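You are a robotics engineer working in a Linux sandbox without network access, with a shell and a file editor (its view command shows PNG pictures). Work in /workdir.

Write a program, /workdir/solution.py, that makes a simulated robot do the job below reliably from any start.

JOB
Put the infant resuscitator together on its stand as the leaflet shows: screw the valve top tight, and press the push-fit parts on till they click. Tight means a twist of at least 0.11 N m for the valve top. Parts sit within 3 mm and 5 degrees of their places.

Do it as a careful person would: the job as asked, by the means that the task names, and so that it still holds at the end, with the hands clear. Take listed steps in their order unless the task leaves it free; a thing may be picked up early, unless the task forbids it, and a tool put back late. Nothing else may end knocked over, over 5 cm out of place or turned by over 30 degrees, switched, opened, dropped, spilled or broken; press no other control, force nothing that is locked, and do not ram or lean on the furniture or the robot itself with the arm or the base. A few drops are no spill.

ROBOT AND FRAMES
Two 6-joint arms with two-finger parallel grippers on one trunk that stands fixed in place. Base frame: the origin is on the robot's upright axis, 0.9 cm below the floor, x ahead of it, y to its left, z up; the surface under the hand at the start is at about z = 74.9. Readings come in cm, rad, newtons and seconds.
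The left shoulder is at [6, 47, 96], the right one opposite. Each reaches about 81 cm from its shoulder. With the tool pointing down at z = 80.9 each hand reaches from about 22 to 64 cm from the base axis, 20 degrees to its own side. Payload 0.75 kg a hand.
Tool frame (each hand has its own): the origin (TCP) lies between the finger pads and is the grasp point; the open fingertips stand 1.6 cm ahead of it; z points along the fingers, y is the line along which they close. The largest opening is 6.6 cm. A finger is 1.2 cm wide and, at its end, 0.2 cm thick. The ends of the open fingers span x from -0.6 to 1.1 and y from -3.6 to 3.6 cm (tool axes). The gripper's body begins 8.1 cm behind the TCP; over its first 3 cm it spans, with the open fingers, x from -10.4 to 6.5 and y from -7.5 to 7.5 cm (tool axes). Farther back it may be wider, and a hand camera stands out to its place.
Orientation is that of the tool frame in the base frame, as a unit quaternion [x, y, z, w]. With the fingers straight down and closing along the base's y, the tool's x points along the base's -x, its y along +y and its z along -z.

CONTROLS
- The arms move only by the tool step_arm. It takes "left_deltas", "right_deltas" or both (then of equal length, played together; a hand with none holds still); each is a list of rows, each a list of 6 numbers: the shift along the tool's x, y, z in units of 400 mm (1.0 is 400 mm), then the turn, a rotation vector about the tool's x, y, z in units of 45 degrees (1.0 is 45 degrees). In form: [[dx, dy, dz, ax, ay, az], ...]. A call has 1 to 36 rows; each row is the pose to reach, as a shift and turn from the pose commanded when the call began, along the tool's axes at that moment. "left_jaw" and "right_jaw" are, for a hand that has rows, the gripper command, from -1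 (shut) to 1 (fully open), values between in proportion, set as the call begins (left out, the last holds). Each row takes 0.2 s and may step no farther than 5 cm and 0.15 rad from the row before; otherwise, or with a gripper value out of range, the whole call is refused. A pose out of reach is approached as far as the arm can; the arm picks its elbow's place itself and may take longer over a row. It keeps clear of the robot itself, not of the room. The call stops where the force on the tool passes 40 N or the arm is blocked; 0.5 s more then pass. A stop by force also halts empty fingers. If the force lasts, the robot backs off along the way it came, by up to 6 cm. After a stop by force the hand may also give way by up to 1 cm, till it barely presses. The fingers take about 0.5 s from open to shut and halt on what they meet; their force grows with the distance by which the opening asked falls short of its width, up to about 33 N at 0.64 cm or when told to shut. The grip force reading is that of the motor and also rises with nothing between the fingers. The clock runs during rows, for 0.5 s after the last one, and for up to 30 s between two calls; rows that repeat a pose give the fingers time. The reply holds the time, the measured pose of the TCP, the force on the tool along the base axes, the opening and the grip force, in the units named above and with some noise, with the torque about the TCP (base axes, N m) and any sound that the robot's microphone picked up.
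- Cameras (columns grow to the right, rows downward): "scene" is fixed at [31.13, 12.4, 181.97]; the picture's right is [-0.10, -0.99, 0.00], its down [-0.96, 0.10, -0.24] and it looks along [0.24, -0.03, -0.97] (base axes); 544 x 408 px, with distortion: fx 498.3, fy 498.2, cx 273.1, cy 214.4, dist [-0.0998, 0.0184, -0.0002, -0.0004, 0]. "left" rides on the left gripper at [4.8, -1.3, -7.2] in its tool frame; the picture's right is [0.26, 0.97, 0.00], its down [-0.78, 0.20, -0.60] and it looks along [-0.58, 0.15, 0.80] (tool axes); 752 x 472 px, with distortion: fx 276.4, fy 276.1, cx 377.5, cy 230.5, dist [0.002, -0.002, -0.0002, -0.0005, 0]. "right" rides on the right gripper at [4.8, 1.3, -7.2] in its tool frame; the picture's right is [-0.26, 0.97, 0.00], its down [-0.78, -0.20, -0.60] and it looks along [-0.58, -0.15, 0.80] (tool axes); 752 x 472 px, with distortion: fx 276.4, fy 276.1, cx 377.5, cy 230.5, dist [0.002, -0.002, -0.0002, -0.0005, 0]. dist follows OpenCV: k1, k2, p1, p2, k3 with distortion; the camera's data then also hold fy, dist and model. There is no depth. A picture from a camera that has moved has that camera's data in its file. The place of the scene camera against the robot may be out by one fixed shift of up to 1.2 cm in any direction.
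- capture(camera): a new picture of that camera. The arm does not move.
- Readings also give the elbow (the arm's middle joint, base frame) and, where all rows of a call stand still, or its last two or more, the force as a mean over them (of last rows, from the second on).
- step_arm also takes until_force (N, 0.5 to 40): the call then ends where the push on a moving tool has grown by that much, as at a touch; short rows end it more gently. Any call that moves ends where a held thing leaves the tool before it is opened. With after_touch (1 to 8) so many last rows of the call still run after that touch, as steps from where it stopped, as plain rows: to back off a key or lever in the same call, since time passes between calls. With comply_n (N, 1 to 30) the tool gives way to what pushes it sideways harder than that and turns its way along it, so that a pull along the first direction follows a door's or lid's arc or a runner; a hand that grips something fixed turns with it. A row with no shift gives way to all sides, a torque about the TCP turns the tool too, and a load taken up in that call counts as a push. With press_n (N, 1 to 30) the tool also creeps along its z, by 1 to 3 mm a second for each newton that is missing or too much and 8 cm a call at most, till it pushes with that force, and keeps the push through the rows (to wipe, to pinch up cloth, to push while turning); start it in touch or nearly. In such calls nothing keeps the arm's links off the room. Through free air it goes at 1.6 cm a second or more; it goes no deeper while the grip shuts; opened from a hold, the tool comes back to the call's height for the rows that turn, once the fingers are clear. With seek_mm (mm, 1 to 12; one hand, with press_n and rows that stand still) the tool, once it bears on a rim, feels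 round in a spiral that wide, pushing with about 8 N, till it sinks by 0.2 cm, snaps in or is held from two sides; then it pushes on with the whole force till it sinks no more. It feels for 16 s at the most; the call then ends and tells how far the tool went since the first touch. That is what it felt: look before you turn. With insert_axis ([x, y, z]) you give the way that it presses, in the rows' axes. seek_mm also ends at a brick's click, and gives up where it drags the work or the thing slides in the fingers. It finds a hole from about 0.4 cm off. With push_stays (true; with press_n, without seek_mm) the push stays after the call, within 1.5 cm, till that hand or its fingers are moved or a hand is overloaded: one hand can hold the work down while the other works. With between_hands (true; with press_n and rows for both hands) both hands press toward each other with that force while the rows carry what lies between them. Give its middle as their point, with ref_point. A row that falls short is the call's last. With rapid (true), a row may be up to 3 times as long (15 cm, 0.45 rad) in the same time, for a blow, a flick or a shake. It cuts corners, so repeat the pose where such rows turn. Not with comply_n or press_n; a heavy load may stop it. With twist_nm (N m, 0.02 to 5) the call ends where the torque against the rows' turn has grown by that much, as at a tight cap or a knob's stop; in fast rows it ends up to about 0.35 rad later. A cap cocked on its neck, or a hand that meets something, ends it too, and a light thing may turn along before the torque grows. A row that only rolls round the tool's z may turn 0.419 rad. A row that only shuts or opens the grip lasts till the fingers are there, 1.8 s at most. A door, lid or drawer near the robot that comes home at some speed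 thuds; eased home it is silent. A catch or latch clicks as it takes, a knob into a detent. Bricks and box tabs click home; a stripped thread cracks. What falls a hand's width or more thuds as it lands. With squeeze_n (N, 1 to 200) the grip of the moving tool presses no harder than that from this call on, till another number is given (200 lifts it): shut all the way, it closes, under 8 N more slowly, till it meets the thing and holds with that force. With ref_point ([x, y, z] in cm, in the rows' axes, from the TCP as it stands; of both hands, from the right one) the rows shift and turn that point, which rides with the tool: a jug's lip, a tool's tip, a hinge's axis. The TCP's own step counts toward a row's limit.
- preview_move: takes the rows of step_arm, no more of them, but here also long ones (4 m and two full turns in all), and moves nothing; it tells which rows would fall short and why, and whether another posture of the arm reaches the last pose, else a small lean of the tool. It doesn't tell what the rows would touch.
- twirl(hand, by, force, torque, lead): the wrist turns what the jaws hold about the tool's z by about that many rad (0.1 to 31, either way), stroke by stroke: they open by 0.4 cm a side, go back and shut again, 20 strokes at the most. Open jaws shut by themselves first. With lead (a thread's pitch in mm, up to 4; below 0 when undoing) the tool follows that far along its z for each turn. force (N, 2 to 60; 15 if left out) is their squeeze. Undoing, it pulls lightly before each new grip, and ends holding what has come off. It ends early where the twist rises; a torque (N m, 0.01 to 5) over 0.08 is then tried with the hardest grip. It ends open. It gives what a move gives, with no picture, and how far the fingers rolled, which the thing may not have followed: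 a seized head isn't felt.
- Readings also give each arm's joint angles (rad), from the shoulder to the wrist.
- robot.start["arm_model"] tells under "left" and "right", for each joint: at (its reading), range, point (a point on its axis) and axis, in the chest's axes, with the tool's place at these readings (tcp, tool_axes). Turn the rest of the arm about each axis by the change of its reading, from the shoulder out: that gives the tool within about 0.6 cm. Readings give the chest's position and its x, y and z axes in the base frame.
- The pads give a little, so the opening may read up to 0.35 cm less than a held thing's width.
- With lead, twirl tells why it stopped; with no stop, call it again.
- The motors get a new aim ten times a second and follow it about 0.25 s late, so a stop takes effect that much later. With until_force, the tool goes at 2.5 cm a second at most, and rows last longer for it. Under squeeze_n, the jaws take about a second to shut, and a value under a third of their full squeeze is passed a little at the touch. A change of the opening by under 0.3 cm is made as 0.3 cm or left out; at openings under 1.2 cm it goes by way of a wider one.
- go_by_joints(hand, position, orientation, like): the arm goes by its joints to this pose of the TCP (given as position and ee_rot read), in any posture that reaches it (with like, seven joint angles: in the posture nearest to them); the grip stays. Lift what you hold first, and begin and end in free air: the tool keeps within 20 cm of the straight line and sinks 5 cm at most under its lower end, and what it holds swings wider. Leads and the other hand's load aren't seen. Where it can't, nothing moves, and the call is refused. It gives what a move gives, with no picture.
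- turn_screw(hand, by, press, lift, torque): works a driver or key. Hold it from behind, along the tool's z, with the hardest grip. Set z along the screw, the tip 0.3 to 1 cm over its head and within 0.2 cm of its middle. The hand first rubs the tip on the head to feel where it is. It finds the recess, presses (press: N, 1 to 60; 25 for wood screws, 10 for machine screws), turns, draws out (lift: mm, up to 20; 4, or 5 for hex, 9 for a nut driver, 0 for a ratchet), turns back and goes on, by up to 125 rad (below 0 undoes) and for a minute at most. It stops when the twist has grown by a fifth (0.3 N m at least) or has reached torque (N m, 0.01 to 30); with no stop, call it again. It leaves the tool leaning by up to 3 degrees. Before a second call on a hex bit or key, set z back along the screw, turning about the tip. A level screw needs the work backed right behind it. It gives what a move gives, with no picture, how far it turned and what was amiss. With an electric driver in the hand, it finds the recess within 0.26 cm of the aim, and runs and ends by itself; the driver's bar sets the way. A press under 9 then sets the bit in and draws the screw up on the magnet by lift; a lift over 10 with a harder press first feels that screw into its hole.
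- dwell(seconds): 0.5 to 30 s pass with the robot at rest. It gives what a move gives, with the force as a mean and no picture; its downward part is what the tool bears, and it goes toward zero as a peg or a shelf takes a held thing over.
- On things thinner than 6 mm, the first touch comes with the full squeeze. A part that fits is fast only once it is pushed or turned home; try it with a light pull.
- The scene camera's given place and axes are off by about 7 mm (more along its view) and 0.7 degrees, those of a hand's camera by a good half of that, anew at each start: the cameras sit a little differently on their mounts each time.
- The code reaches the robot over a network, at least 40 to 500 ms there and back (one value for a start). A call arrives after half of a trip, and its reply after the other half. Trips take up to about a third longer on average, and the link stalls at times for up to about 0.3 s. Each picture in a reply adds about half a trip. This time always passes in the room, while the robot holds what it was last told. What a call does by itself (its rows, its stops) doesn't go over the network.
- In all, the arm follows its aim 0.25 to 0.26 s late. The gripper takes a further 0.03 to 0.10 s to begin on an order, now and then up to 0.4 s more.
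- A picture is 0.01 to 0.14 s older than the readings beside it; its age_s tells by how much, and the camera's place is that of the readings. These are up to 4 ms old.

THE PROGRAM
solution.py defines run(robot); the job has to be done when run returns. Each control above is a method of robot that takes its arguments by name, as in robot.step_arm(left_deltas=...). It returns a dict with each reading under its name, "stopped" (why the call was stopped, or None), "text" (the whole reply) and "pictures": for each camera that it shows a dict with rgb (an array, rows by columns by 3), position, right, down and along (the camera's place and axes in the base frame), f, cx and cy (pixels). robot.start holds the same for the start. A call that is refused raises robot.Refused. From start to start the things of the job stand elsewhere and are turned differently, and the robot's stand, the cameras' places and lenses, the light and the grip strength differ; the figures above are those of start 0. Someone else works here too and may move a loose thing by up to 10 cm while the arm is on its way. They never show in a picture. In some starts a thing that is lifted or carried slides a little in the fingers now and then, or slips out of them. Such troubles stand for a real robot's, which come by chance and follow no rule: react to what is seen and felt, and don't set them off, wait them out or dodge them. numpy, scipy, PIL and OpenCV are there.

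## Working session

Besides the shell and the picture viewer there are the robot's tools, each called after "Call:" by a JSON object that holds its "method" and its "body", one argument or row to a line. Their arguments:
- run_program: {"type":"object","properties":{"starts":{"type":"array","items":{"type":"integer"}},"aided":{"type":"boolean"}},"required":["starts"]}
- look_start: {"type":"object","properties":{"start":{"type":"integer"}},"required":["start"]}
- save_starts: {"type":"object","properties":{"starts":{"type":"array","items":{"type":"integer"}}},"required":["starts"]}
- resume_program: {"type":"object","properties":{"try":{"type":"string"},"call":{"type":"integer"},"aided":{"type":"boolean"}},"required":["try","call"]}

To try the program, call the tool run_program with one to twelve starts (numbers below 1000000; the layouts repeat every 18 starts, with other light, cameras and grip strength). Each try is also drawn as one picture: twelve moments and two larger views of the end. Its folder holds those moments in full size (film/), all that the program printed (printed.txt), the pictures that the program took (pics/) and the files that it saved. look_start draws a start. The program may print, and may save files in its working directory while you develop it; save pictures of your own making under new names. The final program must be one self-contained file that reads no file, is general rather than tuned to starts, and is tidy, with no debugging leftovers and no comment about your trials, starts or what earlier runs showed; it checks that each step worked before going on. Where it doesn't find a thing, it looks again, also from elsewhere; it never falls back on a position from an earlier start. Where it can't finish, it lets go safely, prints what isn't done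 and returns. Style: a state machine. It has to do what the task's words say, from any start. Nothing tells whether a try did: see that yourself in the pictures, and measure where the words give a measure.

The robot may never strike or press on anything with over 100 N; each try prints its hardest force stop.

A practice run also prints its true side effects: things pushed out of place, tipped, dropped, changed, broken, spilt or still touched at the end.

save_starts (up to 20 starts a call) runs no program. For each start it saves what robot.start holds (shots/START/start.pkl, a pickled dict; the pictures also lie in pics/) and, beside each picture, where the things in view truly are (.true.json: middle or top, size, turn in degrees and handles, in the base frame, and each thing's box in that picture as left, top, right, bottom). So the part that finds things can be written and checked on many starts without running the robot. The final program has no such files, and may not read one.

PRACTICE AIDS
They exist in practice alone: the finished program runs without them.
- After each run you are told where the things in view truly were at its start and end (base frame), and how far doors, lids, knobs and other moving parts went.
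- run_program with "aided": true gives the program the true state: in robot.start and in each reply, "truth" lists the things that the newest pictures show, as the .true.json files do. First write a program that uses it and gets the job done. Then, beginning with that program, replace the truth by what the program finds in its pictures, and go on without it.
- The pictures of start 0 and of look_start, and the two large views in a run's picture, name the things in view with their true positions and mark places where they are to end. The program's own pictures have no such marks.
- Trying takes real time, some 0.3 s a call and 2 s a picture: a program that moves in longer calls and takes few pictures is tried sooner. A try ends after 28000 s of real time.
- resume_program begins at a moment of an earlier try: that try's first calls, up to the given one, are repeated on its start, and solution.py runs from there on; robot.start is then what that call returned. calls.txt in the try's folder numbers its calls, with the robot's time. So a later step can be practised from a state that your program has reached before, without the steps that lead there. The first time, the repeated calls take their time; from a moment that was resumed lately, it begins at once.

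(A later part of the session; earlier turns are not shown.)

View /workdir/runs/002_start1/pics/000_scene.png

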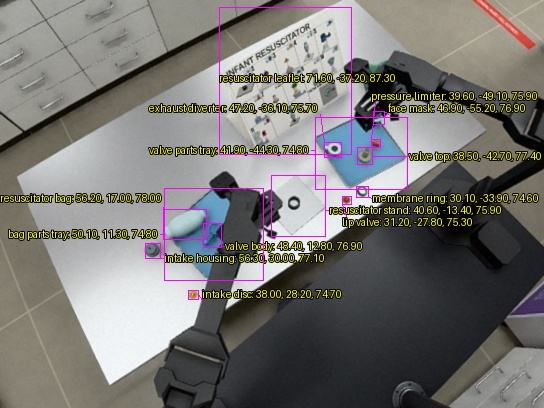

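```bash
cd /workdir && mkdir -p dev view && cat > dev/tab.py <<'E'
import json,pickle,glob,sys
import numpy as np
allt={}
for s in range(18):
    T={}
    for c in ['scene','left','right']:
        for t in json.load(open(f'shots/{s}/pics/000_{c}.true.json'))['things']:
            T[t['name']]=t
    allt[s]=T
names=sorted({n for T in allt.values() for n in T})
for n in names:
    print(n)
    for s in range(18):
        t=allt[s].get(n)
        if t: print('  ',s,t['centre'],t['size'],t['yaw'],t['tilt'],t['foot_top_z'],{k:v for k,v in t.items() if k not in ('name','centre','size','yaw','tilt','foot_top_z','box')} or '')
for s in range(18):
    d=pickle.load(open(f'shots/{s}/start.pkl','rb'))
    p=d['pictures']['scene']
    print(s,p['position'],p['along'],p['f'],p['rgb'].shape,d['pictures']['left']['f'],d['pictures']['left']['rgb'].shape,d['left_position'],d['right_position'],d['arm_model']['left']['point'][1])
E
python3 dev/tab.py; python3 -c "
from PIL import Image
for k in range(2):
    W=Image.new('RGB',(544*3,408*3))
    for i in range(9):
        W.paste(Image.open(f'shots/{k*9+i}/pics/000_scene.png').resize((544,408)),((i%3)*544,(i//3)*408))
    W.save(f'view/m{k}.png')
"
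```

```text
bag parts tray
   0 [43.1, 41.3, 75.6] [24.0, 22.0, 1.4] -80.0 0 [74.9, 76.3] 
   1 [50.1, 11.3, 74.8] [24.0, 22.0, 1.4] -85.0 0 [74.1, 75.5] 
   2 [53.0, 19.5, 75.7] [24.0, 22.0, 1.4] -106.0 0 [75.0, 76.4] 
   3 [48.7, 27.4, 73.7] [24.0, 22.0, 1.4] -108.0 0 [73.0, 74.4] 
   4 [47.8, 31.3, 74.3] [24.0, 22.0, 1.4] -67.0 0 [73.6, 75.0] 
   5 [46.6, 19.1, 73.7] [24.0, 22.0, 1.4] -80.0 0 [73.0, 74.4] 
   6 [62.2, 24.3, 75.5] [24.0, 22.0, 1.4] -101.0 0 [74.8, 76.2] 
   7 [43.5, 28.6, 73.9] [24.0, 22.0, 1.4] -79.0 0 [73.2, 74.6] 
   8 [48.3, 30.6, 75.7] [24.0, 22.0, 1.4] -98.0 0 [75.0, 76.4] 
   9 [42.6, 28.9, 74.2] [24.0, 22.0, 1.4] -114.0 0 [73.5, 74.9] 
   10 [45.9, 28.7, 75.4] [24.0, 22.0, 1.4] -103.0 0 [74.7, 76.1] 
   12 [40.7, 38.4, 73.8] [24.0, 22.0, 1.4] -85.0 0 [73.1, 74.5] 
   14 [42.6, 38.0, 75.4] [24.0, 22.0, 1.4] -97.0 0 [74.7, 76.1] 
   16 [44.3, 26.6, 74.5] [24.0, 22.0, 1.4] -100.0 0 [73.8, 75.2] 
   17 [54.6, 24.0, 73.9] [24.0, 22.0, 1.4] -103.0 0 [73.2, 74.6] 
exhaust diverter
   0 [58.2, -21.0, 76.5] [5.6, 4.5, 1.7] 48.0 0 [75.7, 77.4] 
   1 [47.2, -36.1, 75.7] [5.6, 4.5, 1.7] -142.0 0 [74.9, 76.6] 
   2 [44.5, -43.4, 76.6] [5.6, 4.5, 1.7] 95.0 0 [75.8, 77.5] 
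   3 [44.8, -27.8, 74.7] [5.6, 4.5, 1.7] -99.0 0 [73.8, 75.5] 
   4 [61.6, -35.0, 75.2] [5.6, 4.5, 1.7] 6.0 0 [74.4, 76.1] 
   5 [44.6, -31.5, 74.7] [5.6, 4.5, 1.7] -128.0 0 [73.8, 75.5] 
   6 [40.7, -26.6, 76.4] [5.6, 4.5, 1.7] -33.0 0 [75.6, 77.3] 
   7 [55.6, -19.3, 74.8] [5.6, 4.5, 1.7] -122.0 0 [74.0, 75.7] 
   8 [51.3, -22.4, 76.6] [5.6, 4.5, 1.7] 162.0 0 [75.8, 77.5] 
   9 [38.9, -20.2, 75.1] [5.6, 4.5, 1.7] -14.0 0 [74.3, 76.0] 
   10 [42.5, -26.7, 76.4] [5.6, 4.5, 1.7] -102.0 0 [75.5, 77.2] 
   11 [54.7, -25.8, 75.9] [5.6, 4.5, 1.7] -119.0 0 [75.1, 76.8] 
   12 [61.6, -9.6, 74.7] [5.6, 4.5, 1.7] 71.0 0 [73.9, 75.6] 
   13 [58.9, -29.1, 74.9] [5.6, 4.5, 1.7] 88.0 0 [74.0, 75.7] 
   14 [51.9, -14.5, 76.4] [5.6, 4.5, 1.7] 145.0 0 [75.5, 77.2] 
   15 [53.9, -23.0, 76.0] [5.6, 4.5, 1.7] -86.0 0 [75.1, 76.8] 
   16 [53.0, -27.5, 75.4] [5.6, 4.5, 1.7] -84.0 0 [74.6, 76.3] 
   17 [40.3, -24.1, 74.8] [5.6, 4.5, 1.7] 81.0 0 [74.0, 75.7] 
face mask
   0 [58.2, -31.5, 77.7] [5.6, 5.6, 4.0] 135.0 0 [75.7, 79.7] 
   1 [46.9, -55.2, 76.9] [5.6, 5.6, 4.0] 92.0 0 [74.9, 78.9] 
   2 [28.4, -43.2, 77.0] [5.6, 5.6, 4.0] 71.0 0 [75.0, 79.0] 
   3 [36.5, -35.9, 75.8] [5.6, 5.6, 4.0] 159.0 0 [73.8, 77.8] 
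   4 [39.0, -16.7, 75.6] [5.6, 5.6, 4.0] -5.0 0 [73.6, 77.6] 
   5 [44.0, -50.2, 75.0] [5.6, 5.6, 4.0] -117.0 0 [73.0, 77.0] 
   6 [43.8, -39.3, 77.6] [5.6, 5.6, 4.0] 10.0 0 [75.6, 79.6] 
   7 [43.0, -34.1, 75.2] [5.6, 5.6, 4.0] 20.0 0 [73.2, 77.2] 
   8 [55.3, -40.4, 77.8] [5.6, 5.6, 4.0] -123.0 0 [75.8, 79.8] 
   9 [38.6, -41.8, 75.5] [5.6, 5.6, 4.0] -29.0 0 [73.5, 77.5] 
   10 [45.6, -34.9, 77.5] [5.6, 5.6, 4.0] 31.0 0 [75.5, 79.5] 
   11 [61.5, -38.1, 77.1] [5.6, 5.6, 4.0] -51.0 0 [75.1, 79.1] 
   12 [63.9, -25.1, 75.9] [5.6, 5.6, 4.0] -158.0 0 [73.9, 77.9] 
   13 [55.2, -48.0, 75.2] [5.6, 5.6, 4.0] -143.0 0 [73.2, 77.2] 
   14 [42.4, -32.0, 77.5] [5.6, 5.6, 4.0] -109.0 0 [75.5, 79.5] 
   15 [59.2, -31.2, 77.1] [5.6, 5.6, 4.0] -133.0 0 [75.1, 79.1] 
   16 [58.7, -47.4, 75.8] [5.6, 5.6, 4.0] 128.0 0 [73.8, 77.8] 
   17 [41.5, -37.4, 76.0] [5.6, 5.6, 4.0] -45.0 0 [74.0, 78.0] 
intake disc
   0 [60.5, 39.0, 75.5] [2.8, 2.8, 1.2] 126.0 0 [74.9, 76.1] 
   1 [38.0, 28.2, 74.7] [2.8, 2.8, 1.2] 171.0 0 [74.1, 75.3] 
   2 [46.1, 22.7, 76.4] [2.8, 2.8, 1.2] 18.0 0 [75.8, 77.0] 
   3 [48.6, 21.0, 74.4] [2.8, 2.8, 1.2] -110.0 0 [73.8, 75.0] 
   4 [43.6, 24.9, 75.0] [2.8, 2.8, 1.2] 149.0 0 [74.4, 75.6] 
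   5 [43.6, 20.9, 74.4] [2.8, 2.8, 1.2] 97.0 0 [73.8, 75.0] 
   6 [55.1, 30.0, 76.2] [2.8, 2.8, 1.2] -144.0 0 [75.6, 76.8] 
   7 [28.9, 25.4, 73.8] [2.8, 2.8, 1.2] -40.0 0 [73.2, 74.4] 
   8 [61.8, 20.8, 75.6] [2.8, 2.8, 1.2] 177.0 0 [75.0, 76.2] 
   9 [47.9, 33.0, 74.9] [2.8, 2.8, 1.2] -79.0 0 [74.3, 75.5] 
   10 [40.0, 25.0, 76.1] [2.8, 2.8, 1.2] -167.0 0 [75.5, 76.7] 
   11 [48.4, 31.1, 75.7] [2.8, 2.8, 1.2] -87.0 0 [75.1, 76.3] 
   12 [37.8, 46.8, 74.5] [2.8, 2.8, 1.2] 50.0 0 [73.9, 75.1] 
   13 [66.4, 23.6, 73.8] [2.8, 2.8, 1.2] -14.0 0 [73.2, 74.4] 
   14 [37.7, 49.0, 76.1] [2.8, 2.8, 1.2] -9.0 0 [75.5, 76.7] 
   15 [48.0, 35.8, 75.7] [2.8, 2.8, 1.2] -122.0 0 [75.1, 76.3] 
   16 [39.3, 29.6, 75.2] [2.8, 2.8, 1.2] -77.0 0 [74.6, 75.8] 
   17 [47.1, 30.8, 74.6] [2.8, 2.8, 1.2] 102.0 0 [74.0, 75.2] 
intake housing
   0 [38.7, 34.9, 78.7] [4.4, 4.4, 6.0] -80.0 0 [75.7, 81.7] 
   1 [56.3, 30.0, 77.1] [4.4, 4.4, 6.0] 6.0 0 [74.1, 80.1] 
   2 [45.1, 15.9, 78.8] [4.4, 4.4, 6.0] -129.0 0 [75.8, 81.8] 
   3 [44.5, 35.5, 76.8] [4.4, 4.4, 6.0] -169.0 0 [73.8, 79.8] 
   4 [54.8, 17.6, 76.6] [4.4, 4.4, 6.0] 129.0 0 [73.6, 79.6] 
   5 [60.4, 25.3, 76.0] [4.4, 4.4, 6.0] 1.0 0 [73.0, 79.0] 
   6 [53.8, 22.5, 78.6] [4.4, 4.4, 6.0] 177.0 0 [75.6, 81.6] 
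   7 [39.9, 26.8, 77.0] [4.4, 4.4, 6.0] -101.0 0 [74.0, 80.0] 
   8 [37.2, 42.6, 78.0] [4.4, 4.4, 6.0] 44.0 0 [75.0, 81.0] 
   9 [32.3, 28.0, 77.3] [4.4, 4.4, 6.0] 20.0 0 [74.3, 80.3] 
   10 [41.5, 31.1, 78.5] [4.4, 4.4, 6.0] 84.0 0 [75.5, 81.5] 
   11 [55.3, 20.5, 78.1] [4.4, 4.4, 6.0] 82.0 0 [75.1, 81.1] 
   12 [54.1, 26.6, 76.1] [4.4, 4.4, 6.0] 160.0 0 [73.1, 79.1] 
   13 [48.6, 29.6, 77.0] [4.4, 4.4, 6.0] 83.0 0 [74.0, 80.0] 
   14 [38.3, 32.2, 78.5] [4.4, 4.4, 6.0] 42.0 0 [75.5, 81.5] 
   15 [63.6, 22.2, 78.1] [4.4, 4.4, 6.0] -136.0 0 [75.1, 81.1] 
   16 [62.3, 28.4, 76.8] [4.4, 4.4, 6.0] 151.0 0 [73.8, 79.8] 
   17 [46.4, 19.3, 77.0] [4.4, 4.4, 6.0] -8.0 0 [74.0, 80.0] 
lip valve
   0 [39.9, -12.5, 76.2] [2.8, 2.8, 2.5] -172.0 0 [74.9, 77.4] 
   1 [31.2, -27.8, 75.3] [2.8, 2.8, 2.5] 14.0 0 [74.1, 76.6] 
   2 [34.8, -27.3, 76.2] [2.8, 2.8, 2.5] 145.0 0 [75.0, 77.5] 
   3 [53.7, -42.4, 74.3] [2.8, 2.8, 2.5] -159.0 0 [73.0, 75.5] 
   4 [57.5, -17.0, 75.7] [2.8, 2.8, 2.5] 177.0 0 [74.4, 76.9] 
   5 [52.7, -41.4, 74.3] [2.8, 2.8, 2.5] 66.0 0 [73.0, 75.5] 
   6 [56.6, -31.4, 76.0] [2.8, 2.8, 2.5] 40.0 0 [74.8, 77.3] 
   7 [57.4, -25.8, 75.2] [2.8, 2.8, 2.5] 6.0 0 [74.0, 76.5] 
   8 [41.1, -14.7, 76.2] [2.8, 2.8, 2.5] -4.0 0 [75.0, 77.5] 
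   9 [22.9, -12.2, 74.7] [2.8, 2.8, 2.5] -11.0 0 [73.5, 76.0] 
   10 [56.7, -16.4, 76.0] [2.8, 2.8, 2.5] 69.0 0 [74.8, 77.3] 
   11 [61.3, -25.7, 76.3] [2.8, 2.8, 2.5] 179.0 0 [75.1, 77.6] 
   12 [55.9, -19.6, 75.1] [2.8, 2.8, 2.5] 71.0 0 [73.9, 76.4] 
   13 [56.8, -20.3, 74.5] [2.8, 2.8, 2.5] 113.0 0 [73.2, 75.7] 
   14 [41.6, -8.1, 76.0] [2.8, 2.8, 2.5] -170.0 0 [74.7, 77.2] 
   15 [34.5, -30.5, 75.6] [2.8, 2.8, 2.5] 95.0 0 [74.3, 76.8] 
   16 [41.5, -27.6, 75.9] [2.8, 2.8, 2.5] 10.0 0 [74.6, 77.1] 
   17 [52.9, -44.0, 74.5] [2.8, 2.8, 2.5] -44.0 0 [73.2, 75.7] 
membrane ring
   0 [47.8, -31.4, 76.2] [3.8, 3.8, 1.1] -90.0 0 [75.7, 76.8] 
   1 [30.1, -33.9, 74.6] [3.8, 3.8, 1.1] -45.0 0 [74.1, 75.2] 
   2 [43.0, -56.8, 75.5] [3.8, 3.8, 1.1] 124.0 0 [75.0, 76.1] 
   3 [37.5, -42.6, 74.4] [3.8, 3.8, 1.1] 87.0 0 [73.8, 74.9] 
   4 [60.7, -21.9, 74.9] [3.8, 3.8, 1.1] 107.0 0 [74.4, 75.5] 
   5 [26.8, -31.9, 73.6] [3.8, 3.8, 1.1] 39.0 0 [73.0, 74.1] 
   6 [36.1, -39.2, 76.1] [3.8, 3.8, 1.1] -24.0 0 [75.6, 76.7] 
   7 [50.9, -35.2, 74.5] [3.8, 3.8, 1.1] -76.0 0 [74.0, 75.1] 
   8 [43.3, -38.1, 76.3] [3.8, 3.8, 1.1] -175.0 0 [75.8, 76.9] 
   9 [29.7, -33.5, 74.8] [3.8, 3.8, 1.1] 8.0 0 [74.3, 75.4] 
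   10 [34.6, -35.6, 76.1] [3.8, 3.8, 1.1] -81.0 0 [75.5, 76.6] 
   11 [51.0, -40.3, 75.6] [3.8, 3.8, 1.1] -172.0 0 [75.1, 76.2] 
   12 [50.6, -9.7, 74.4] [3.8, 3.8, 1.1] -3.0 0 [73.9, 75.0] 
   13 [53.7, -39.0, 74.6] [3.8, 3.8, 1.1] 156.0 0 [74.0, 75.1] 
   14 [32.8, -29.4, 75.3] [3.8, 3.8, 1.1] 21.0 0 [74.7, 75.8] 
   15 [43.3, -39.6, 75.7] [3.8, 3.8, 1.1] -23.0 0 [75.1, 76.2] 
   16 [48.7, -40.8, 75.1] [3.8, 3.8, 1.1] -8.0 0 [74.6, 75.7] 
   17 [55.8, -33.9, 73.7] [3.8, 3.8, 1.1] -116.0 0 [73.2, 74.3] 
pressure limiter
   0 [45.7, -8.0, 75.9] [2.1, 2.1, 2.8] 83.0 90 [74.9, 77.0] 
   1 [39.6, -49.1, 75.9] [2.1, 2.1, 2.8] 27.0 90 [74.9, 77.0] 
   2 [39.4, -50.7, 76.8] [2.1, 2.1, 2.8] -73.0 90 [75.8, 77.9] 
   3 [53.1, -20.2, 74.1] [2.1, 2.1, 2.8] -39.0 90 [73.0, 75.1] 
   4 [66.3, -29.6, 74.6] [2.1, 2.1, 2.8] -79.0 90 [73.6, 75.7] 
   5 [51.2, -33.6, 74.9] [2.1, 2.1, 2.8] -38.0 90 [73.8, 75.9] 
   6 [50.7, -50.3, 75.8] [2.1, 2.1, 2.8] -145.0 90 [74.6, 77.0] 
   7 [66.2, -21.3, 74.2] [2.1, 2.1, 2.8] 113.0 90 [73.2, 75.3] 
   8 [44.6, -21.6, 76.8] [2.1, 2.1, 2.8] 145.0 90 [75.8, 77.9] 
   9 [44.8, -34.9, 74.5] [2.1, 2.1, 2.8] 136.0 90 [73.5, 75.6] 
   10 [55.6, -28.7, 75.8] [2.1, 2.1, 2.8] -179.0 90 [74.7, 76.8] 
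   11 [44.1, -23.0, 76.1] [2.1, 2.1, 2.8] -161.0 90 [75.1, 77.2] 
   12 [48.8, -28.2, 74.9] [2.1, 2.1, 2.8] 90.0 90 [73.9, 76.0] 
   13 [51.3, -25.3, 75.1] [2.1, 2.1, 2.8] -124.0 90 [74.0, 76.1] 
   14 [59.2, -41.3, 75.8] [2.1, 2.1, 2.8] 102.0 90 [74.3, 77.3] 
   15 [49.0, -31.1, 76.2] [2.1, 2.1, 2.8] -173.0 90 [75.1, 77.2] 
   16 [58.2, -29.3, 75.6] [2.1, 2.1, 2.8] -143.0 90 [74.6, 76.7] 
   17 [39.8, -30.1, 75.0] [2.1, 2.1, 2.8] 20.0 90 [74.0, 76.1] 
resuscitator bag
   0 [37.9, 45.5, 78.8] [6.2, 6.2, 13.0] 86.0 90 [75.7, 81.9] 
   1 [56.2, 17.0, 78.0] [6.2, 6.2, 13.0] 171.0 90 [73.6, 82.4] 
   2 [61.7, 24.9, 79.0] [6.2, 6.2, 13.0] 163.0 92 [75.6, 82.3] 
   3 [52.4, 33.9, 76.9] [6.2, 6.2, 13.0] -173.0 90 [73.0, 80.9] 
   4 [38.6, 32.0, 77.5] [6.2, 6.2, 13.0] -79.0 90 [74.4, 80.6] 
   5 [50.8, 24.4, 80.3] [6.2, 6.2, 13.0] -80.0 0 [73.8, 86.8] 
   6 [71.5, 28.1, 78.7] [6.2, 6.2, 13.0] 76.0 90 [75.6, 81.8] 
   7 [39.0, 35.9, 77.1] [6.2, 6.2, 13.0] 145.0 90 [74.0, 80.2] 
   8 [45.4, 31.5, 78.9] [6.2, 6.2, 13.0] -9.0 90 [75.8, 82.0] 
   9 [63.8, 14.5, 76.6] [6.2, 6.2, 13.0] 156.0 90 [72.3, 80.9] 
   10 [50.7, 24.8, 78.6] [6.2, 6.2, 13.0] 32.0 90 [75.5, 81.7] 
   11 [55.8, 31.9, 78.2] [6.2, 6.2, 13.0] -172.0 90 [75.1, 81.3] 
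   12 [57.3, 42.5, 76.2] [6.2, 6.2, 13.0] -10.0 90 [72.0, 80.4] 
   13 [58.4, 34.0, 77.1] [6.2, 6.2, 13.0] 125.0 90 [74.0, 80.2] 
   14 [49.6, 45.7, 78.6] [6.2, 6.2, 13.0] -124.0 90 [75.1, 82.2] 
   15 [56.1, 36.0, 78.3] [6.2, 6.2, 13.0] -100.0 89 [75.0, 81.6] 
   16 [47.8, 31.3, 77.7] [6.2, 6.2, 13.0] -43.0 90 [74.6, 80.8] 
   17 [58.4, 30.5, 77.1] [6.2, 6.2, 13.0] -98.0 90 [72.8, 81.5] 
resuscitator leaflet
   1 [71.6, -37.2, 87.3] [42.0, 19.3, 26.5] -91.0 0 [74.1, 100.6] 
   2 [67.0, -44.3, 88.2] [42.0, 19.3, 26.5] -102.0 0 [75.0, 101.5] 
   9 [67.0, -25.9, 86.8] [42.0, 19.3, 26.5] -96.0 0 [73.5, 100.0] 
   13 [78.8, -30.4, 86.5] [42.0, 19.3, 26.5] -101.0 0 [73.2, 99.7] 
resuscitator stand
   0 [56.5, 13.4, 76.7] [14.4, 14.4, 3.6] 157.0 0 [74.9, 78.5] 
   1 [40.6, -13.4, 75.9] [14.4, 14.4, 3.6] -179.0 0 [74.1, 77.7] 
   2 [53.7, -9.6, 76.8] [14.4, 14.4, 3.6] 77.0 0 [75.0, 78.6] 
   3 [52.8, -0.7, 74.8] [14.4, 14.4, 3.6] 103.0 0 [73.0, 76.6] 
   4 [52.1, 1.8, 75.4] [14.4, 14.4, 3.6] -72.0 0 [73.6, 77.2] 
   5 [50.6, -10.1, 74.8] [14.4, 14.4, 3.6] 47.0 0 [73.0, 76.6] 
   6 [58.3, -12.0, 76.6] [14.4, 14.4, 3.6] -53.0 0 [74.8, 78.4] 
   7 [50.8, 3.3, 75.0] [14.4, 14.4, 3.6] -25.0 0 [73.2, 76.8] 
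   8 [50.4, 1.2, 76.8] [14.4, 14.4, 3.6] 68.0 0 [75.0, 78.6] 
   9 [47.0, -4.0, 75.3] [14.4, 14.4, 3.6] -5.0 0 [73.5, 77.1] 
   10 [42.9, 1.9, 76.5] [14.4, 14.4, 3.6] 24.0 0 [74.7, 78.3] 
   11 [49.6, 2.5, 76.1] [14.4, 14.4, 3.6] -154.0 0 [74.3, 77.9] 
   12 [41.7, 14.4, 74.9] [14.4, 14.4, 3.6] 20.0 0 [73.1, 76.7] 
   13 [57.3, -2.1, 75.0] [14.4, 14.4, 3.6] -50.0 0 [73.2, 76.8] 
   14 [51.3, 8.3, 76.5] [14.4, 14.4, 3.6] -147.0 0 [74.7, 78.3] 
   15 [41.9, -2.7, 76.1] [14.4, 14.4, 3.6] 179.0 0 [74.3, 77.9] 
   16 [50.6, -3.5, 75.6] [14.4, 14.4, 3.6] -121.0 0 [73.8, 77.4] 
   17 [57.4, -11.7, 75.0] [14.4, 14.4, 3.6] -92.0 0 [73.2, 76.8] 
valve body
   0 [47.6, 38.5, 77.7] [8.0, 4.0, 4.0] 79.0 0 [75.7, 79.7] 
   1 [48.4, 12.8, 76.9] [8.0, 4.0, 4.0] 106.0 0 [74.9, 78.9] 
   2 [59.9, 9.9, 77.8] [8.0, 4.0, 4.0] 34.0 0 [75.8, 79.8] 
   3 [58.7, 18.0, 75.0] [8.0, 4.0, 4.0] 107.0 0 [73.0, 77.0] 
   4 [55.4, 37.3, 76.4] [8.0, 4.0, 4.0] -8.0 0 [74.4, 78.4] 
   5 [55.9, 15.2, 75.8] [8.0, 4.0, 4.0] -9.0 0 [73.8, 77.8] 
   6 [65.9, 18.7, 77.6] [8.0, 4.0, 4.0] 86.0 0 [75.6, 79.6] 
   7 [50.3, 26.6, 76.0] [8.0, 4.0, 4.0] -13.0 0 [74.0, 78.0] 
   8 [51.5, 24.6, 77.8] [8.0, 4.0, 4.0] -98.0 0 [75.8, 79.8] 
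   9 [43.6, 23.0, 76.3] [8.0, 4.0, 4.0] -87.0 0 [74.3, 78.3] 
   10 [35.9, 42.5, 76.7] [8.0, 4.0, 4.0] 54.0 0 [74.7, 78.8] 
   11 [64.4, 20.2, 77.1] [8.0, 4.0, 4.0] 7.0 0 [75.1, 79.1] 
   12 [29.9, 42.6, 75.9] [8.0, 4.0, 4.0] 154.0 0 [73.9, 77.9] 
   13 [49.1, 16.5, 76.0] [8.0, 4.0, 4.0] -39.0 0 [74.0, 78.0] 
   14 [37.5, 41.8, 77.5] [8.0, 4.0, 4.0] 63.0 0 [75.5, 79.5] 
   15 [56.0, 21.9, 77.1] [8.0, 4.0, 4.0] -29.0 0 [75.1, 79.1] 
   16 [45.6, 20.8, 76.6] [8.0, 4.0, 4.0] -71.0 0 [74.6, 78.6] 
   17 [56.8, 17.1, 76.0] [8.0, 4.0, 4.0] 93.0 0 [74.0, 78.0] 
valve parts tray
   0 [53.3, -24.2, 75.6] [24.0, 22.0, 1.4] -90.0 0 [74.9, 76.3] 
   1 [41.9, -44.3, 74.8] [24.0, 22.0, 1.4] -101.0 0 [74.1, 75.5] 
   2 [41.3, -42.4, 75.7] [24.0, 22.0, 1.4] -99.0 0 [75.0, 76.4] 
   3 [40.5, -33.2, 73.7] [24.0, 22.0, 1.4] -99.0 0 [73.0, 74.4] 
   5 [41.8, -33.5, 73.7] [24.0, 22.0, 1.4] -103.0 0 [73.0, 74.4] 
   6 [41.8, -35.3, 75.5] [24.0, 22.0, 1.4] -109.0 0 [74.8, 76.2] 
   7 [54.6, -26.9, 73.9] [24.0, 22.0, 1.4] -76.0 0 [73.2, 74.6] 
   8 [49.8, -30.9, 75.7] [24.0, 22.0, 1.4] -82.0 0 [75.0, 76.4] 
   9 [33.2, -26.9, 74.2] [24.0, 22.0, 1.4] -100.0 0 [73.5, 74.9] 
   10 [38.9, -27.6, 75.4] [24.0, 22.0, 1.4] -81.0 0 [74.7, 76.1] 
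   11 [52.7, -32.3, 75.0] [24.0, 22.0, 1.4] -86.0 0 [74.3, 75.7] 
   12 [55.0, -18.0, 73.8] [24.0, 22.0, 1.4] -79.0 0 [73.1, 74.5] 
   13 [51.0, -33.7, 73.9] [24.0, 22.0, 1.4] -95.0 0 [73.2, 74.6] 
   14 [45.7, -23.6, 75.4] [24.0, 22.0, 1.4] -85.0 0 [74.7, 76.1] 
   15 [50.8, -29.3, 75.0] [24.0, 22.0, 1.4] -86.0 0 [74.3, 75.7] 
   16 [50.2, -34.0, 74.5] [24.0, 22.0, 1.4] -84.0 0 [73.8, 75.2] 
   17 [39.8, -31.8, 73.9] [24.0, 22.0, 1.4] -97.0 0 [73.2, 74.6] 
valve top
   0 [46.7, -25.3, 78.2] [4.5, 4.5, 5.0] 77.0 0 [75.7, 80.7] 
   1 [38.5, -42.7, 77.4] [4.5, 4.5, 5.0] 137.0 0 [74.9, 79.9] 
   2 [38.2, -38.3, 78.3] [4.5, 4.5, 5.0] -176.0 0 [75.8, 80.8] 
   3 [37.7, -29.1, 76.3] [4.5, 4.5, 5.0] 175.0 0 [73.8, 78.8] 
   4 [48.2, -28.4, 76.9] [4.5, 4.5, 5.0] -80.0 0 [74.4, 79.4] 
   5 [38.4, -24.4, 76.3] [4.5, 4.5, 5.0] 109.0 0 [73.8, 78.8] 
   6 [36.7, -33.5, 78.1] [4.5, 4.5, 5.0] -109.0 0 [75.6, 80.6] 
   7 [49.2, -28.2, 76.5] [4.5, 4.5, 5.0] -76.0 0 [74.0, 79.0] 
   8 [44.3, -31.7, 78.3] [4.5, 4.5, 5.0] -82.0 0 [75.8, 80.8] 
   9 [30.1, -21.9, 76.8] [4.5, 4.5, 5.0] 12.0 0 [74.3, 79.3] 
   10 [30.8, -29.2, 78.0] [4.5, 4.5, 5.0] 118.0 0 [75.5, 80.5] 
   11 [44.3, -30.2, 77.6] [4.5, 4.5, 5.0] -115.0 0 [75.1, 80.1] 
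   12 [47.9, -17.5, 76.4] [4.5, 4.5, 5.0] -167.0 0 [73.9, 78.9] 
   13 [45.5, -33.2, 76.5] [4.5, 4.5, 5.0] -95.0 0 [74.0, 79.0] 
   14 [40.2, -24.0, 78.0] [4.5, 4.5, 5.0] -85.0 0 [75.5, 80.5] 
   15 [45.4, -23.8, 77.6] [4.5, 4.5, 5.0] 90.0 0 [75.1, 80.1] 
   16 [44.7, -34.6, 77.1] [4.5, 4.5, 5.0] -84.0 0 [74.6, 79.6] 
   17 [34.3, -31.1, 76.5] [4.5, 4.5, 5.0] -97.0 0 [74.0, 79.0] 
0 [ 31.13  12.4  181.97] [ 0.2432 -0.0253 -0.9696] 498.3 (408, 544, 3) 276.4 (472, 752, 3) [36.67, 19.85, 99.94] [33.29, -11.61, 103.67] [6.0, 47.0, 0.0]
1 [ 15.31  13.95 179.62] [ 0.2348 -0.1897 -0.9534] 342.8 (408, 544, 3) 276.4 (472, 752, 3) [34.88, 4.67, 100.5] [38.15, -36.97, 102.61] [6.0, 47.0, 0.0]
2 [ 17.71 -10.21 185.24] [ 0.2598 -0.0352 -0.965 ] 471.5 (408, 544, 3) 276.4 (472, 752, 3) [35.08, 1.39, 96.2] [30.29, -32.47, 98.71] [6.0, 47.0, 0.0]
3 [  9.23  30.29 208.8 ] [ 0.276  -0.2479 -0.9286] 513.6 (408, 544, 3) 276.4 (472, 752, 3) [28.45, 4.57, 104.6] [31.32, -16.29, 103.94] [6.0, 47.0, 0.0]
4 [  7.41 -10.14 226.05] [ 0.2964  0.0926 -0.9506] 513.6 (408, 544, 3) 276.4 (472, 752, 3) [33.93, 9.45, 99.03] [31.15, -73.08, 98.95] [6.0, 47.0, 0.0]
5 [  8.85   6.75 208.63] [ 0.2722 -0.1146 -0.9554] 513.6 (408, 544, 3) 276.4 (472, 752, 3) [28.55, 4.33, 106.2] [34.1, -29.91, 102.07] [6.0, 47.0, 0.0]
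6 [ 51.6   49.71 167.93] [-0.04   -0.5033 -0.8632] 400.0 (408, 544, 3) 276.4 (472, 752, 3) [34.3, 8.16, 102.93] [34.99, -22.69, 100.0] [6.0, 47.0, 0.0]
7 [ 16.64 -23.04 172.55] [ 0.2466  0.2857 -0.926 ] 429.1 (408, 544, 3) 276.4 (472, 752, 3) [33.54, 10.79, 103.41] [32.21, -14.25, 99.49] [6.0, 47.0, 0.0]
8 [ -4.32 -66.43 188.52] [ 0.3996  0.4767 -0.783 ] 513.6 (408, 544, 3) 276.4 (472, 752, 3) [27.11, 9.96, 106.94] [31.84, -15.06, 103.03] [6.0, 47.0, 0.0]
9 [-1.1000e-01  2.4990e+01  2.0339e+02] [ 0.3356 -0.1909 -0.9225] 513.6 (408, 544, 3) 276.4 (472, 752, 3) [33.09, 12.41, 104.26] [30.94, -17.05, 105.62] [6.0, 47.0, 0.0]
10 [ 10.23  45.7  212.41] [ 0.1633 -0.2875 -0.9437] 434.8 (408, 544, 3) 276.4 (472, 752, 3) [27.95, 7.11, 106.02] [31.99, -14.85, 106.4] [6.0, 47.0, 0.0]
11 [ 14.35  28.72 187.36] [ 0.3536 -0.067  -0.933 ] 401.1 (408, 544, 3) 276.4 (472, 752, 3) [34.65, 69.23, 102.59] [34.75, -23.06, 103.09] [6.0, 47.0, 0.0]
12 [ 27.43  26.67 181.09] [ 0.1465 -0.0968 -0.9845] 314.4 (408, 544, 3) 276.4 (472, 752, 3) [31.86, 27.08, 106.58] [34.5, -7.05, 101.02] [6.0, 47.0, 0.0]
13 [ 11.46  62.56 147.31] [ 0.4519 -0.6071 -0.6536] 490.3 (408, 544, 3) 276.4 (472, 752, 3) [27.46, 8.85, 107.23] [39.0, -23.67, 100.69] [6.0, 47.0, 0.0]
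14 [ 29.01  86.1  146.89] [ 0.0701 -0.7335 -0.676 ] 428.4 (408, 544, 3) 276.4 (472, 752, 3) [34.8, 23.09, 108.23] [33.69, -10.15, 101.44] [6.0, 47.0, 0.0]
15 [  8.41 -30.99 208.91] [ 0.2621  0.2569 -0.9302] 513.6 (408, 544, 3) 276.4 (472, 752, 3) [27.54, 8.69, 105.71] [30.69, -17.52, 108.41] [6.0, 47.0, 0.0]
16 [ 15.98  -5.65 182.35] [ 0.2796  0.0095 -0.9601] 487.0 (408, 544, 3) 276.4 (472, 752, 3) [28.46, 4.68, 107.96] [36.94, -27.92, 103.5] [6.0, 47.0, 0.0]
17 [ 31.9   12.32 184.2 ] [ 0.094  -0.1452 -0.9849] 318.0 (408, 544, 3) 276.4 (472, 752, 3) [34.75, 5.77, 102.02] [34.92, -22.84, 107.41] [6.0, 47.0, 0.0]
```

View /workdir/view/m0.png

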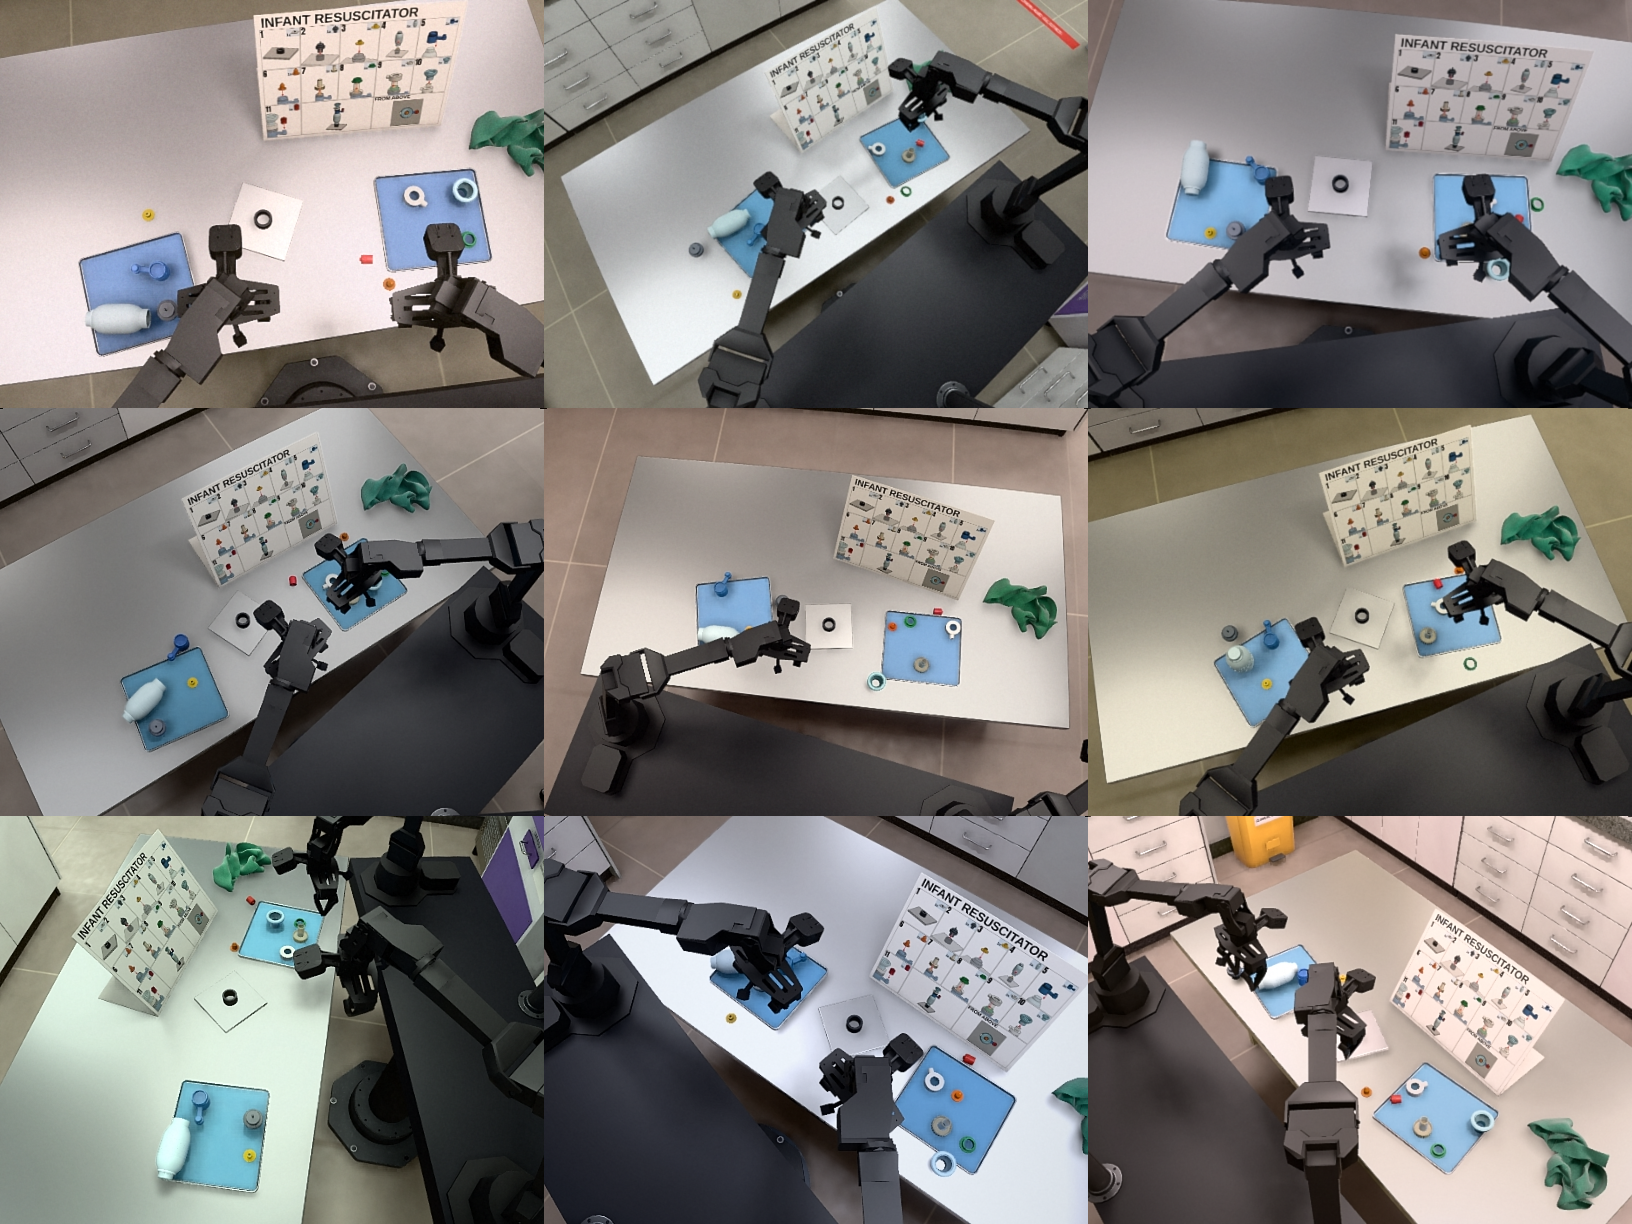

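View /workdir/view/m1.png

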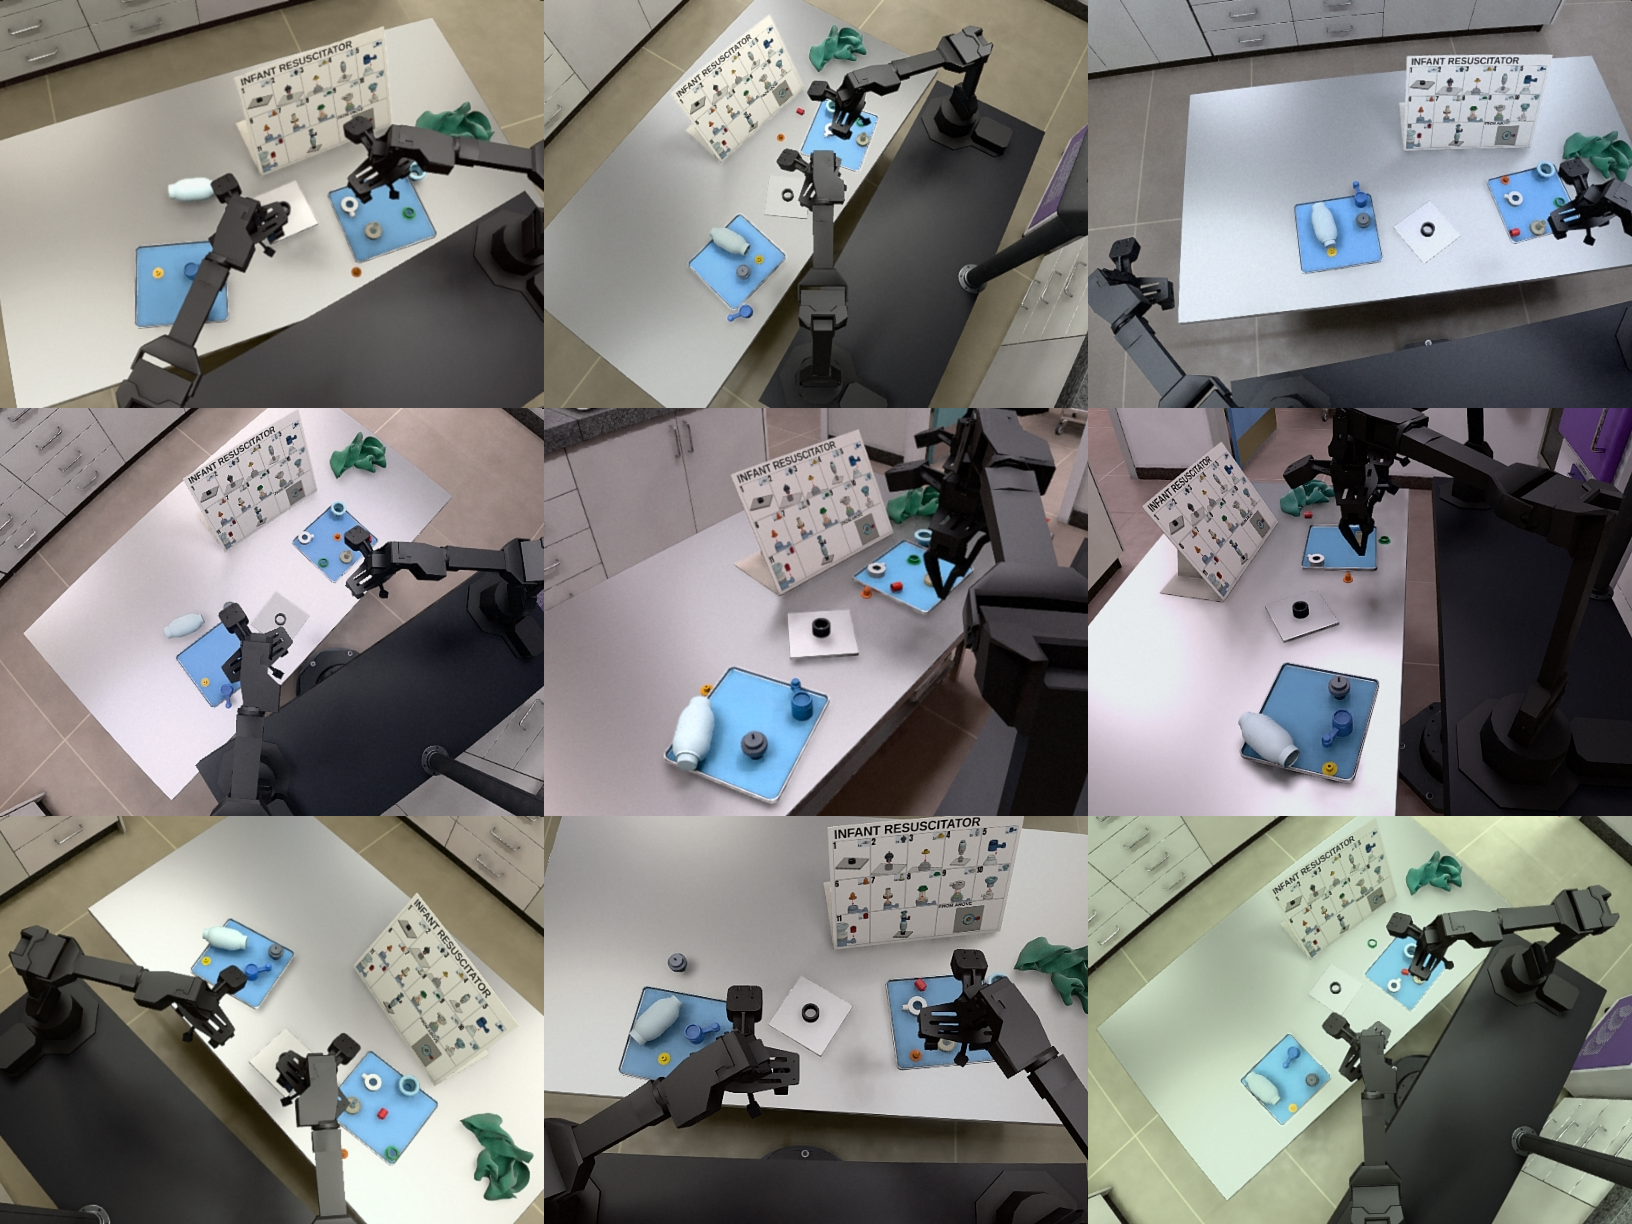

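```bash
cd /workdir && cat > solution.py <<'E'
import numpy as np, os, sys, time
from scipy.spatial.transform import Rotation as Rot
DOWN=np.diag([-1.,1.,-1.])
def Ry(a): return Rot.from_euler('y',a,degrees=True).as_matrix()
def Rz(a): return Rot.from_euler('z',a,degrees=True).as_matrix()
class Arm:
    def __init__(s,robot,h):
        s.r=robot;s.h=h;s.last=robot.start
        s.p=np.array(robot.start[h+'_position']);s.R=Rot.from_quat(robot.start[h+'_ee_rot']).as_matrix()
    def go(s,p,R,jaw=None,hold=2,**kw):
        d=s.R.T@(np.array(p)-s.p);w=Rot.from_matrix(s.R.T@R).as_rotvec()
        n=int(max(1,np.ceil(np.linalg.norm(d)/3),np.ceil(np.linalg.norm(w)/0.12)))
        rows=[list(d*min(1,k/n)/40)+list(w*min(1,k/n)/(np.pi/4)) for k in range(1,n+1+hold)]
        a={s.h+'_deltas':rows}
        if jaw is not None:a[s.h+'_jaw']=jaw
        o=s.r.step_arm(**a,**kw)
        s.p=np.array(p,float);s.R=R
        e=Rot.from_matrix(Rot.from_quat(o[s.h+'_ee_rot']).as_matrix()@R.T).as_rotvec(degrees=True)
        print(s.h,'cmd',s.p,'err',np.round(np.array(o[s.h+'_position'])-s.p,2),np.round(e,2),o['stopped'],list(o['pictures']),o[s.h+'_ft_force'])
        return o
def run(robot):
    print(os.getcwd(),[m for m in dir(robot) if not m.startswith('_')])
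    r=Arm(robot,'right')
    R=Rz(3)@Ry(-35)@DOWN
    o=r.go([48,-24,95],R)
    print(o['text']);print(o.keys())
    o=robot.capture(camera='right')
    print(o['text']);print(o.keys(),o.get('truth'))
    for z,x in ((97,58),(91,56),(85,54)):
        for y in (-12,-21,-30,-39):
            r.go([x+(y+26)*0.1,y,z],R)
            robot.capture(camera='right')
    robot.capture(camera='scene')
    print(robot.preview_move(right_deltas=[[0,0,0.1,0,0,0],[0,0,2,0,0,0]]))
E
```

```text
(no output)
```

Call:
{"method": "run_program", "body": {
  "starts": [9],
  "aided": true
}}

```text
start 9: the program ran to its end; ended at 30 s after 28 calls; force stops 0; side effects: none; picture: runs/003_start9/film.png
truly, at the start (base frame, cm): resuscitator stand middle [47.0, -4.0, 75.3], turned -5.0 degrees; intake housing middle [32.3, 28.0, 77.3], turned 20.0 degrees; intake disc middle [47.9, 33.0, 74.9], turned -79.0 degrees; lip valve middle [22.9, -12.2, 74.7], turned -11.0 degrees; membrane ring middle [29.7, -33.5, 74.8], turned 8.0 degrees; resuscitator bag middle [63.8, 14.5, 76.6], turned 156.0 degrees; valve body middle [43.6, 23.0, 76.3], turned -87.0 degrees; valve top middle [30.1, -21.9, 76.8], turned 12.0 degrees; exhaust diverter middle [38.9, -20.2, 75.1], turned -14.0 degrees; face mask middle [38.6, -41.8, 75.5], turned -29.0 degrees; pressure limiter middle [44.8, -34.9, 74.5], turned 136.0 degrees; valve parts tray middle [33.2, -26.9, 74.2], turned -100.0 degrees; bag parts tray middle [42.6, 28.9, 74.2], turned -114.0 degrees; resuscitator leaflet middle [67.0, -25.9, 86.8], turned -96.0 degrees
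truly, at the end (base frame, cm): resuscitator stand middle [47.0, -4.0, 75.3], turned -5.0 degrees; intake housing middle [32.3, 28.0, 77.3], turned 20.0 degrees; intake disc middle [47.9, 33.0, 74.9], turned -79.0 degrees; lip valve middle [22.9, -12.2, 74.7], turned -11.0 degrees; membrane ring middle [29.7, -33.5, 74.8], turned 8.0 degrees; resuscitator bag middle [63.8, 14.5, 76.6], turned 156.0 degrees; valve body middle [43.6, 23.0, 76.3], turned -87.0 degrees; valve top middle [30.1, -21.9, 76.8], turned 12.0 degrees; exhaust diverter middle [38.9, -20.2, 75.1], turned -14.0 degrees; face mask middle [38.6, -41.8, 75.5], turned -29.0 degrees; pressure limiter middle [44.8, -34.9, 74.5], turned 136.0 degrees; resuscitator leaflet middle [67.0, -25.9, 86.8], turned -96.0 degrees; valve parts tray middle [33.2, -26.9, 74.2], turned -100.0 degrees; theatre towel middle [45.0, -60.3, 75.7], its own corners [[42.6, -61.9, 73.5], [37.8, -69.9, 76.7], [47.0, -67.8, 77.3], [50.5, -53.5, 73.5]], 19% lying open; bag parts tray middle [42.6, 28.9, 74.2], turned -114.0 degrees
e shoulder); short by 53.1 cm and 0.0 rad; no clear posture reaches the last pose from here)', 'right hand would fall short': 'row 2 (row 2: joint 2 at its end (1 is at the shoulder); short by 53.1 cm and 0.0 rad; no clear posture reaches the last pose from here)', 'truth': [{'name': 'resuscitator stand', 'centre': [47.0, -4.0, 75.3], 'size': [14.4, 14.4, 3.6], 'yaw': -5.0, 'tilt': 0, 'foot_top_z': [73.5, 77.1]}, {'name': 'intake housing', 'centre': [32.3, 28.0, 77.3], 'size': [4.4, 4.4, 6.0], 'yaw': 20.0, 'tilt': 0, 'foot_top_z': [74.3, 80.3]}, {'name': 'intake disc', 'centre': [47.9, 33.0, 74.9], 'size': [2.8, 2.8, 1.2], 'yaw': -79.0, 'tilt': 0, 'foot_top_z': [74.3, 75.5]}, {'name': 'lip valve', 'centre':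 [22.9, -12.2, 74.7], 'size': [2.8, 2.8, 2.5], 'yaw': -11.0, 'tilt': 0, 'foot_top_z': [73.5, 76.0]}, {'name': 'membrane ring', 'centre': [29.7, -33.5, 74.8], 'size': [3.8, 3.8, 1.1], 'yaw': 8.0, 'tilt': 0, 'foot_top_z': [74.3, 75.4]}, {'name': 'resuscitator bag', 'centre': [63.8, 14.5, 76.6], 'size': [6.2, 6.2, 13.0], 'yaw': 156.0, 'tilt': 90, 'foot_top_z': [72.3, 80.9]}, {'name': 'valve body', 'centre': [43.6, 23.0, 76.3], 'size': [8.0, 4.0, 4.0], 'yaw': -87.0, 'tilt': 0, 'foot_top_z': [74.3, 78.3]}, {'name': 'valve top', 'centre': [30.1, -21.9, 76.8], 'size': [4.5, 4.5, 5.0], 'yaw': 12.0, 'tilt': 0, 'foot_top_z': [74.3, 79.3]}, {'name': 'exhaust diverter', 'centre': [38.9, -20.2, 75.1], 'size': [5.6, 4.5, 1.7], 'yaw': -14.0, 'tilt': 0, 'foot_top_z': [74.3, 76.0]}, {'name': 'face mask', 'centre': [38.6, -41.8, 75.5], 'size': [5.6, 5.6, 4.0], 'yaw': -29.0, 'tilt': 0, 'foot_top_z': [73.5, 77.5]}, {'name': 'pressure limiter', 'centre': [44.8, -34.9, 74.5], 'size': [2.1, 2.1, 2.8], 'yaw': 136.0, 'tilt': 90, 'foot_top_z': [73.5, 75.6]}, {'name': 'resuscitator leaflet', 'centre': [67.0, -25.9, 86.8], 'size': [42.0, 19.3, 26.5], 'yaw': -96.0, 'tilt': 0, 'foot_top_z': [73.5, 100.0]}, {'name': 'valve parts tray', 'centre': [33.2, -26.9, 74.2], 'size': [24.0, 22.0, 1.4], 'yaw': -100.0, 'tilt': 0, 'foot_top_z': [73.5, 74.9]}, {'name': 'theatre towel', 'centre': [45.0, -60.3, 75.7], 'corners': [[53.1, -55.4, 77.4], [46.5, -48.0, 74.4], [33.6, -63.7, 73.5], [42.2, -70.0, 77.8]], 'top_z': 80.4, 'own_corners': [[42.6, -61.9, 73.5], [37.8, -69.9, 76.7], [47.0, -67.8, 77.3], [50.5, -53.5, 73.5]], 'lies_open': 0.19}, {'name': 'bag parts tray', 'centre': [42.6, 28.9, 74.2], 'size': [24.0, 22.0, 1.4], 'yaw': -114.0, 'tilt': 0, 'foot_top_z': [73.5, 74.9]}], 'pictures': {}}
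```

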